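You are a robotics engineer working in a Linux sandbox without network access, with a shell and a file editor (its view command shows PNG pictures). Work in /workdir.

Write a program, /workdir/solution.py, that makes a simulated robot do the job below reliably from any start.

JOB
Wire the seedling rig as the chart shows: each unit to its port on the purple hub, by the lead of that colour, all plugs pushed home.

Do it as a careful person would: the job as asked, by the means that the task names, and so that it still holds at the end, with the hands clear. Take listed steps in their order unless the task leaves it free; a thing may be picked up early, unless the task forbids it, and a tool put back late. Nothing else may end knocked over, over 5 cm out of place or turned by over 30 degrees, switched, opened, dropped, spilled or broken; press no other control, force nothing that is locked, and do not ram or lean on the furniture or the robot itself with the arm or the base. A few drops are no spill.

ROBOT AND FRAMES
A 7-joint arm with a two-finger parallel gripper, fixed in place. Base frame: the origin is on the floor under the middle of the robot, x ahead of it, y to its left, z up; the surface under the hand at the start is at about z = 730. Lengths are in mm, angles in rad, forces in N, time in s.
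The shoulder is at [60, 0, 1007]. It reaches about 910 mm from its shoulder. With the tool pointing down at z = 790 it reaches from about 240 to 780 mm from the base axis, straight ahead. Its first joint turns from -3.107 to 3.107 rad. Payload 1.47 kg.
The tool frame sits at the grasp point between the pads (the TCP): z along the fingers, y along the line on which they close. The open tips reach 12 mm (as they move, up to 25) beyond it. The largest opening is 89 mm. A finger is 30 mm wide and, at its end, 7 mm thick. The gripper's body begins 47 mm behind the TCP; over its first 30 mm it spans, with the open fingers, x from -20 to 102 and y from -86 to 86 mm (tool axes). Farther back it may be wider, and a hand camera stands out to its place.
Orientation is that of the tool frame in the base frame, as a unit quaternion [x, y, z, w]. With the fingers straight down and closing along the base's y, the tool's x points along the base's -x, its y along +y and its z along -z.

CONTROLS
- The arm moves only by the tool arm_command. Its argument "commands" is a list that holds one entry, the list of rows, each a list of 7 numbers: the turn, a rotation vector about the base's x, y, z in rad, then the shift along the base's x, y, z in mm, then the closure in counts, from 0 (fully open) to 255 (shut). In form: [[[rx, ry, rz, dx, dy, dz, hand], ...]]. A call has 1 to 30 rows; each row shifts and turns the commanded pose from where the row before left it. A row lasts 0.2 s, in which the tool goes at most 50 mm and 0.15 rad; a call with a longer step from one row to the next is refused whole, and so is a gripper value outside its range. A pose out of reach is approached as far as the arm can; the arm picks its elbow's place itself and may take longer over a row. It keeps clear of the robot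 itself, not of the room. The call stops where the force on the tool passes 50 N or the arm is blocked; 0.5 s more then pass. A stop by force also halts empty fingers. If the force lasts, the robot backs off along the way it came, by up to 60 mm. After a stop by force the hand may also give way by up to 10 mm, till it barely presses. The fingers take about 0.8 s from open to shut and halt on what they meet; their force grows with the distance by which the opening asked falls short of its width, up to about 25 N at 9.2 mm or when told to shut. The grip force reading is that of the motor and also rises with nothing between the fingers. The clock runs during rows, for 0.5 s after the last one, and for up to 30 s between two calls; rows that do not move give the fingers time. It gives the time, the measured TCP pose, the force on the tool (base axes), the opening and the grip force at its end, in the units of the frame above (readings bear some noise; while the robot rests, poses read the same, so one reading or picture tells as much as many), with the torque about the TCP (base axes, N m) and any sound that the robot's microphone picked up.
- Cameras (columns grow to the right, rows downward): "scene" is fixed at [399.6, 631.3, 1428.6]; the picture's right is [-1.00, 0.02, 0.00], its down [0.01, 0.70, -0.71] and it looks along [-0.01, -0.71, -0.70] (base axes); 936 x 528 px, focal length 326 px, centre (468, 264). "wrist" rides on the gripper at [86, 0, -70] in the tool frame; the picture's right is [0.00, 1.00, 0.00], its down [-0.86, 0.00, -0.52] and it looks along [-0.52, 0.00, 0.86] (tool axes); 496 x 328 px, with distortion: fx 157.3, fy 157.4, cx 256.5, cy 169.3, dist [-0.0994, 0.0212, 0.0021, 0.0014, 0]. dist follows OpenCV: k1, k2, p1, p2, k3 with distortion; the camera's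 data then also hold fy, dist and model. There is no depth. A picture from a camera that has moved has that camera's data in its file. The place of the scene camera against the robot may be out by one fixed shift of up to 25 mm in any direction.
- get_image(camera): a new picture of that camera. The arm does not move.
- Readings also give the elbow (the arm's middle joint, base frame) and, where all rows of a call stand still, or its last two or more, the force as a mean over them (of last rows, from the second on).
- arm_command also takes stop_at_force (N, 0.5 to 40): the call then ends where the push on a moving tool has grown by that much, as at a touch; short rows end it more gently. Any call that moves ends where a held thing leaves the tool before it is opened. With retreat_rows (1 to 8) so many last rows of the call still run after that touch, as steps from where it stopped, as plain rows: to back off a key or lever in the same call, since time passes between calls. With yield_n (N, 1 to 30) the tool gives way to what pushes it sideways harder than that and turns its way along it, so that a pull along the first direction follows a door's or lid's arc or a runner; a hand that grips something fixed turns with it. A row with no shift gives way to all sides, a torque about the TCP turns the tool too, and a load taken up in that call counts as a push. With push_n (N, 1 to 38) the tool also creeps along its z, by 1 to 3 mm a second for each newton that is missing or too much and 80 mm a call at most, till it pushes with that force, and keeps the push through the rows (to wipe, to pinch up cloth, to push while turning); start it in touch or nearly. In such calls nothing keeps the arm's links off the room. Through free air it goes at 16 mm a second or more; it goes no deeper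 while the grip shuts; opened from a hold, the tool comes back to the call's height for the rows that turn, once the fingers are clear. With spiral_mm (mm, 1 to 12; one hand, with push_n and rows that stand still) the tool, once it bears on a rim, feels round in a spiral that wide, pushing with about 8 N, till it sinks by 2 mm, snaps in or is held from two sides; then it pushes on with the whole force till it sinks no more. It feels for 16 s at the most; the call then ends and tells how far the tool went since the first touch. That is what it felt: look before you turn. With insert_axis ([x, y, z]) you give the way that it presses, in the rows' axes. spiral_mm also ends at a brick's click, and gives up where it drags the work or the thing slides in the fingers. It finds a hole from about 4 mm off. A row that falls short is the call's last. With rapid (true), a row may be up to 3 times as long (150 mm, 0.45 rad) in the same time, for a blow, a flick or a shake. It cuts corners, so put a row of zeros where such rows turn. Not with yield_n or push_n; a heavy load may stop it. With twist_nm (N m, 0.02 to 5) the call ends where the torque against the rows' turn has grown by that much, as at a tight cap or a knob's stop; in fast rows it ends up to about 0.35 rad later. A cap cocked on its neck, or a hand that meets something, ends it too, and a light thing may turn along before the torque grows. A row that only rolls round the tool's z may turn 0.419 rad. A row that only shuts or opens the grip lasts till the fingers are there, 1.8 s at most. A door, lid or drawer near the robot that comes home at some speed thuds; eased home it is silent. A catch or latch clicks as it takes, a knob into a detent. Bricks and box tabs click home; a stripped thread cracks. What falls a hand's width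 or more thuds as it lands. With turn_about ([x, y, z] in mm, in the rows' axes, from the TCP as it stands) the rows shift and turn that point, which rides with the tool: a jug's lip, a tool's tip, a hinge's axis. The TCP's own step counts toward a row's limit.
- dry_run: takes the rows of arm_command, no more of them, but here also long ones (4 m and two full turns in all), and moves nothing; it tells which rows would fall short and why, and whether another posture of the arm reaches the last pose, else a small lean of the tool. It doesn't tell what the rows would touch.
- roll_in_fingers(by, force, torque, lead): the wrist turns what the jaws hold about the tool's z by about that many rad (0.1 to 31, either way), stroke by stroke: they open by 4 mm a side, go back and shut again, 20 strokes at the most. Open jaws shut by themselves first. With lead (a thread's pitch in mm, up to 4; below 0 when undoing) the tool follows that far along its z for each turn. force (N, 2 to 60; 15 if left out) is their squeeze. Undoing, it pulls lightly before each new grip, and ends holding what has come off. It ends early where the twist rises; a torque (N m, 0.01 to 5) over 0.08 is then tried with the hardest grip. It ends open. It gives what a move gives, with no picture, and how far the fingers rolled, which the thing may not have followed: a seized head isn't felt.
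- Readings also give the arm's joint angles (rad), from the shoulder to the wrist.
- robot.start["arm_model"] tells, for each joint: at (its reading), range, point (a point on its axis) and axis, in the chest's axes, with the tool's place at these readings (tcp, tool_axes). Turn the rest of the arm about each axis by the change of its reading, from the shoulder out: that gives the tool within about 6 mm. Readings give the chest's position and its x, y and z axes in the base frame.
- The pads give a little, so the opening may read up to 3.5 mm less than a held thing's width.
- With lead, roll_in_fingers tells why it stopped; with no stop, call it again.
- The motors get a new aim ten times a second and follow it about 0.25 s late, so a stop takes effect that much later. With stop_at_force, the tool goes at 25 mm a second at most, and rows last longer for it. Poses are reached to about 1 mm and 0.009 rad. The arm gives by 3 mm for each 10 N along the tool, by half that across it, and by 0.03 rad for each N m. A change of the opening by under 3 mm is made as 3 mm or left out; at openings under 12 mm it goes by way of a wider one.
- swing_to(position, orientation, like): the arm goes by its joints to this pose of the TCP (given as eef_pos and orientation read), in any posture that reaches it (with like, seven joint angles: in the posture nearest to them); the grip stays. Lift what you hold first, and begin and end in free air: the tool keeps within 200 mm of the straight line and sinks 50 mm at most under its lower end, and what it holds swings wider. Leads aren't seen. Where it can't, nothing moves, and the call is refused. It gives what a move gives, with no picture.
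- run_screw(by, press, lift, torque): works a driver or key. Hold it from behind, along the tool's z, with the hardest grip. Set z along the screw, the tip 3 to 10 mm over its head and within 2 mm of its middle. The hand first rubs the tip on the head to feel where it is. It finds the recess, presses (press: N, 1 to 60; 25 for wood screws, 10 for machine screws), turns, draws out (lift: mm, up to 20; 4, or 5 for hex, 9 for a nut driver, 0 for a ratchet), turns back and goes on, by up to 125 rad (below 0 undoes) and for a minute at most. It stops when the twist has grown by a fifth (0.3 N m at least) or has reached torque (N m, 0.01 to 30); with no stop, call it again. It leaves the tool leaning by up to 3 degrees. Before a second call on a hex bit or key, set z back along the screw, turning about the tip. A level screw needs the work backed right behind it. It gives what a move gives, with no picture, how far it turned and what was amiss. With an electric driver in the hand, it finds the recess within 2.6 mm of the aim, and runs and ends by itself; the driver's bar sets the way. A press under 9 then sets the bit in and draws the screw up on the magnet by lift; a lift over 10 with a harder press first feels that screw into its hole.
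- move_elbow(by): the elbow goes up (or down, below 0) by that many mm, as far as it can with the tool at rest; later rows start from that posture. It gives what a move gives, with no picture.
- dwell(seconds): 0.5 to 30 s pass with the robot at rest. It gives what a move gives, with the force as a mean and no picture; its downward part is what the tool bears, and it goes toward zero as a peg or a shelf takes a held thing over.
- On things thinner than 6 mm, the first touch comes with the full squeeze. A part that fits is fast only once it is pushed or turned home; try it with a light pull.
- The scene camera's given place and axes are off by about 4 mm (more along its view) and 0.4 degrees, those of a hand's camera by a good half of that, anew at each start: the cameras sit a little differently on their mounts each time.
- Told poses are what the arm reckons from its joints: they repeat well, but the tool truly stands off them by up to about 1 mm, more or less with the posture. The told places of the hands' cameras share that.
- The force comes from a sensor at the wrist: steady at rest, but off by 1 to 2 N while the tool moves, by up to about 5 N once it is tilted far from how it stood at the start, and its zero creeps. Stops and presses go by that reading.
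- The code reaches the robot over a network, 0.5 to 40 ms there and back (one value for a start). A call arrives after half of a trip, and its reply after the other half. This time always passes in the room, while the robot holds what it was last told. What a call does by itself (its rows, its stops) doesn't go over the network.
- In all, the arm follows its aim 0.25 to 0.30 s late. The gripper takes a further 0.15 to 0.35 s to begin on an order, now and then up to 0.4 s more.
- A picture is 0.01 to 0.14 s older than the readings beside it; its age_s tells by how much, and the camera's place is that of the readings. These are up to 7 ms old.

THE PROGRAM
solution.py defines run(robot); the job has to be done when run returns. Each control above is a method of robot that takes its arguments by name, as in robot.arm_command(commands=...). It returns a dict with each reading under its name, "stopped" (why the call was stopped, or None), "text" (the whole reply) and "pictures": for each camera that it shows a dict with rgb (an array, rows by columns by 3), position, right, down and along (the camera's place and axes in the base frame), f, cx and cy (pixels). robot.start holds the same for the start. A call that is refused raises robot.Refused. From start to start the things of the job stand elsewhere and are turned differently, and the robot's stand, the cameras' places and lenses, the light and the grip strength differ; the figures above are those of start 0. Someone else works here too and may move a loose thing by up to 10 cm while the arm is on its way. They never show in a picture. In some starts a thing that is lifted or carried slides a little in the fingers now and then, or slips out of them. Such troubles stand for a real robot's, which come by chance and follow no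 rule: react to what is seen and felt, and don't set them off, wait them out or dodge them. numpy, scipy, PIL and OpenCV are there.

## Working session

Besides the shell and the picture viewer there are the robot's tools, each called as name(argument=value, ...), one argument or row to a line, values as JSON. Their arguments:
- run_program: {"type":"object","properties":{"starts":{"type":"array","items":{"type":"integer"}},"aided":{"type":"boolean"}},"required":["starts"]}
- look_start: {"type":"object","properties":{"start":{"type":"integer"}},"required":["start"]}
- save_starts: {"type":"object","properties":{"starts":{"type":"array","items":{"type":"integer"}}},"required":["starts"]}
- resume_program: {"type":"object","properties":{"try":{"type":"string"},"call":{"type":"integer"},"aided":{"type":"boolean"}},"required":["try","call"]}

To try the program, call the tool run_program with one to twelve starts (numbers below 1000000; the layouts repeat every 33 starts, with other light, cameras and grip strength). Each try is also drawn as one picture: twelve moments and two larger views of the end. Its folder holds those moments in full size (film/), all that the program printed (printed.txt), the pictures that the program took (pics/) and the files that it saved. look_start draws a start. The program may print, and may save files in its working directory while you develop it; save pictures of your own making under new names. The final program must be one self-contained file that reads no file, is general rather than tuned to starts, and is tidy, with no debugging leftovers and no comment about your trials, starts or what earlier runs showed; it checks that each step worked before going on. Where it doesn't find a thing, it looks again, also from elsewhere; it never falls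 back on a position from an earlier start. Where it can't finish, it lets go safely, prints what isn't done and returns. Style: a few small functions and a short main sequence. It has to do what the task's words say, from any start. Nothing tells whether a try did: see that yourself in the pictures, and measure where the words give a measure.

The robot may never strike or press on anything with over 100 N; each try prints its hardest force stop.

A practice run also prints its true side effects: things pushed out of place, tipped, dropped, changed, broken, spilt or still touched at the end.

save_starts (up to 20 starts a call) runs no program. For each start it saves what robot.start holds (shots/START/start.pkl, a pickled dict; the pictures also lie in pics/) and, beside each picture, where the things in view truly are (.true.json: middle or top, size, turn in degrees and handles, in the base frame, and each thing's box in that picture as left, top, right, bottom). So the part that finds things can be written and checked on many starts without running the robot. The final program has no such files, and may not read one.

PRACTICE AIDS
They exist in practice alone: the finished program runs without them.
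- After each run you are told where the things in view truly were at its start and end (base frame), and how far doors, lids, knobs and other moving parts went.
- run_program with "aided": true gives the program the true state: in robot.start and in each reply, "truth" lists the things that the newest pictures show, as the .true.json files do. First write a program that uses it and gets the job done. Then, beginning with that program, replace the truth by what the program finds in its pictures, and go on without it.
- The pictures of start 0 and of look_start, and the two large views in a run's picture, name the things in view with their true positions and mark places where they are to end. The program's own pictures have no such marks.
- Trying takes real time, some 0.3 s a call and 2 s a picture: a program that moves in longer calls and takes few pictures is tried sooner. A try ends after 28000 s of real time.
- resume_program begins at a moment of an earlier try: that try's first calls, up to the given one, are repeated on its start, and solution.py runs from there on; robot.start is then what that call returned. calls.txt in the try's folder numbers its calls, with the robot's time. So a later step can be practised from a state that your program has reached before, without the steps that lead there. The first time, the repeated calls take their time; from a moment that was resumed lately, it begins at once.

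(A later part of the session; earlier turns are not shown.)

View /workdir/v/e0.png

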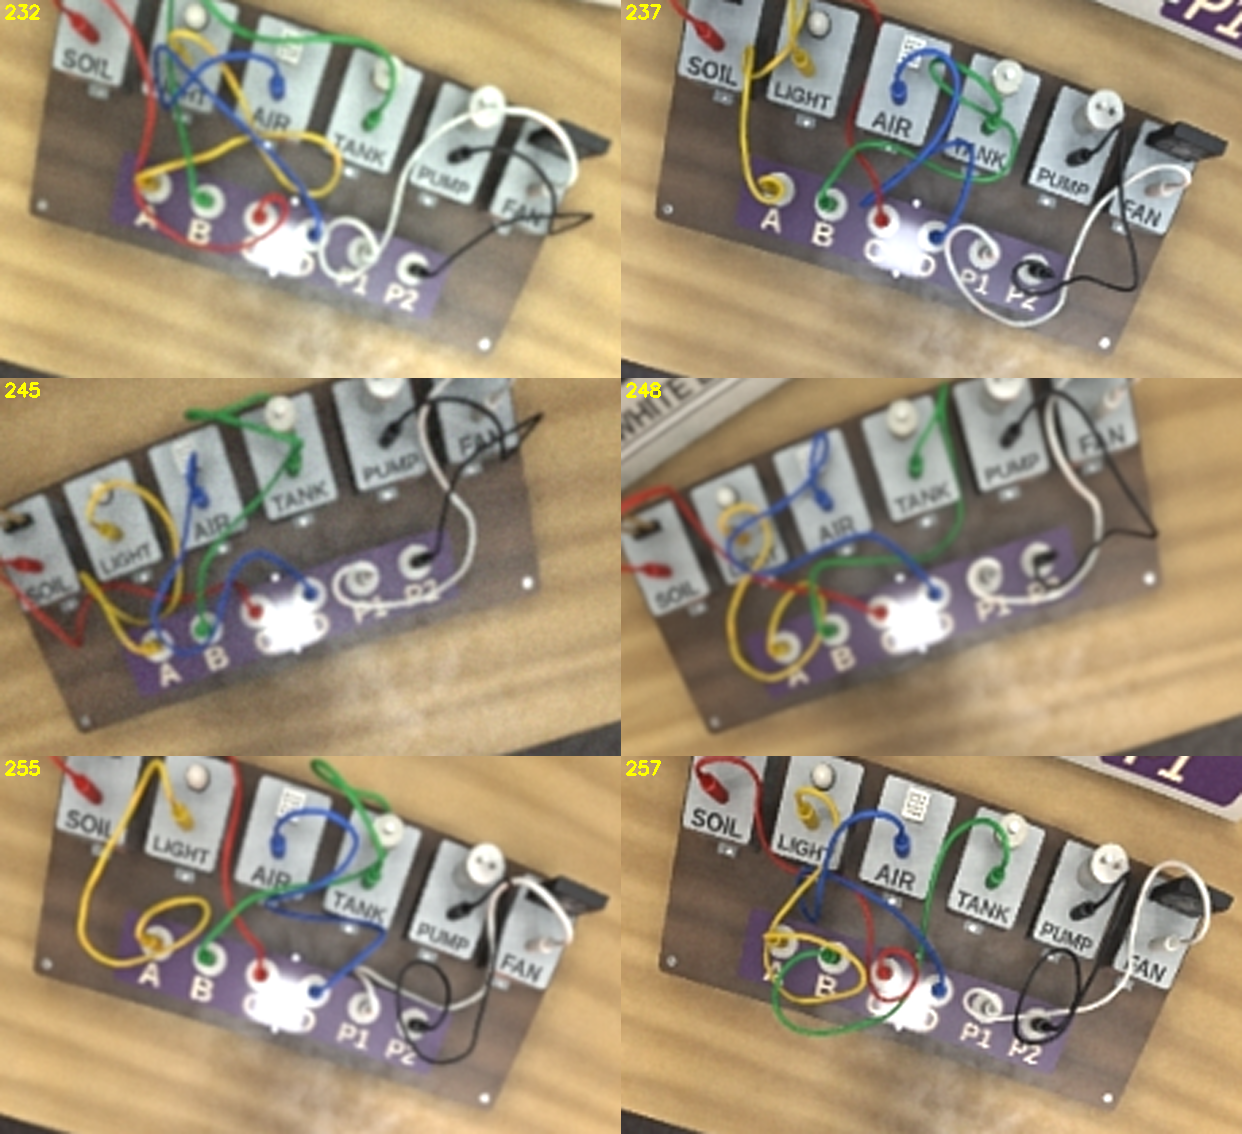

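View /workdir/v/e1.png

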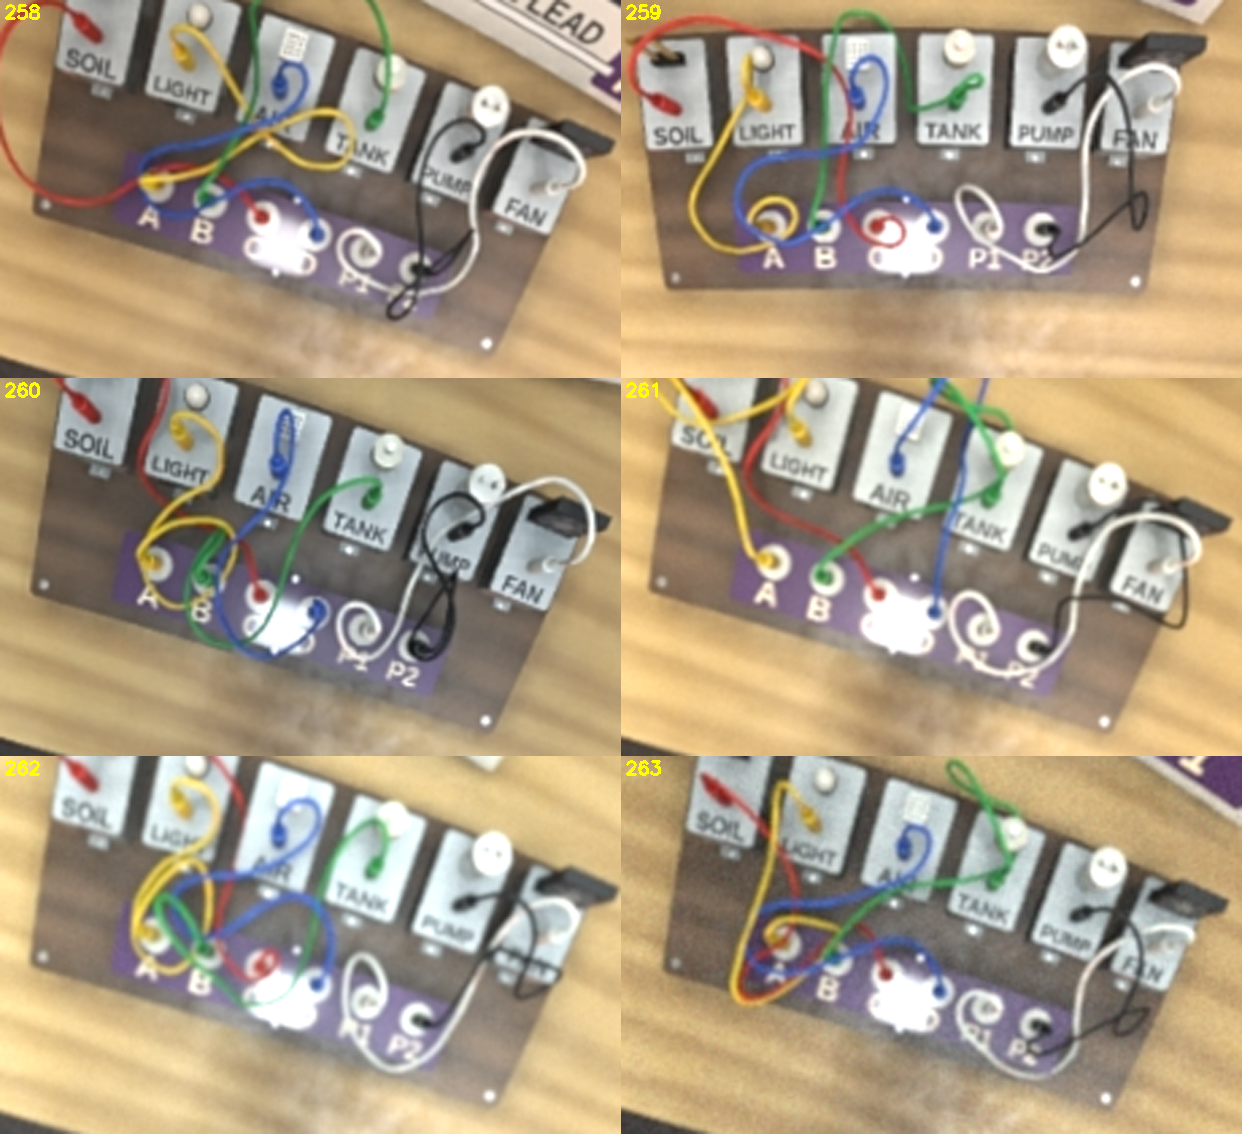

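```bash
cd /workdir && md5sum solution.py runs/031_start263/solution.py && grep -lE "thud" runs/029_start*/log.txt runs/030_start*/log.txt; grep -lE "slipped out|slid off|was lost or caught" runs/029_start*/log.txt runs/030_start*/log.txt; grep -l "^MEND\|^press " runs/029_start*/log.txt runs/030_start*/log.txt
```

```text
c8b06d9517106cd07d4d20484e07997b  solution.py
c8b06d9517106cd07d4d20484e07997b  runs/031_start263/solution.py
runs/029_start179/log.txt
runs/030_start213/log.txt
runs/030_start206/log.txt
runs/030_start213/log.txt
runs/029_start169/log.txt
runs/029_start171/log.txt
```

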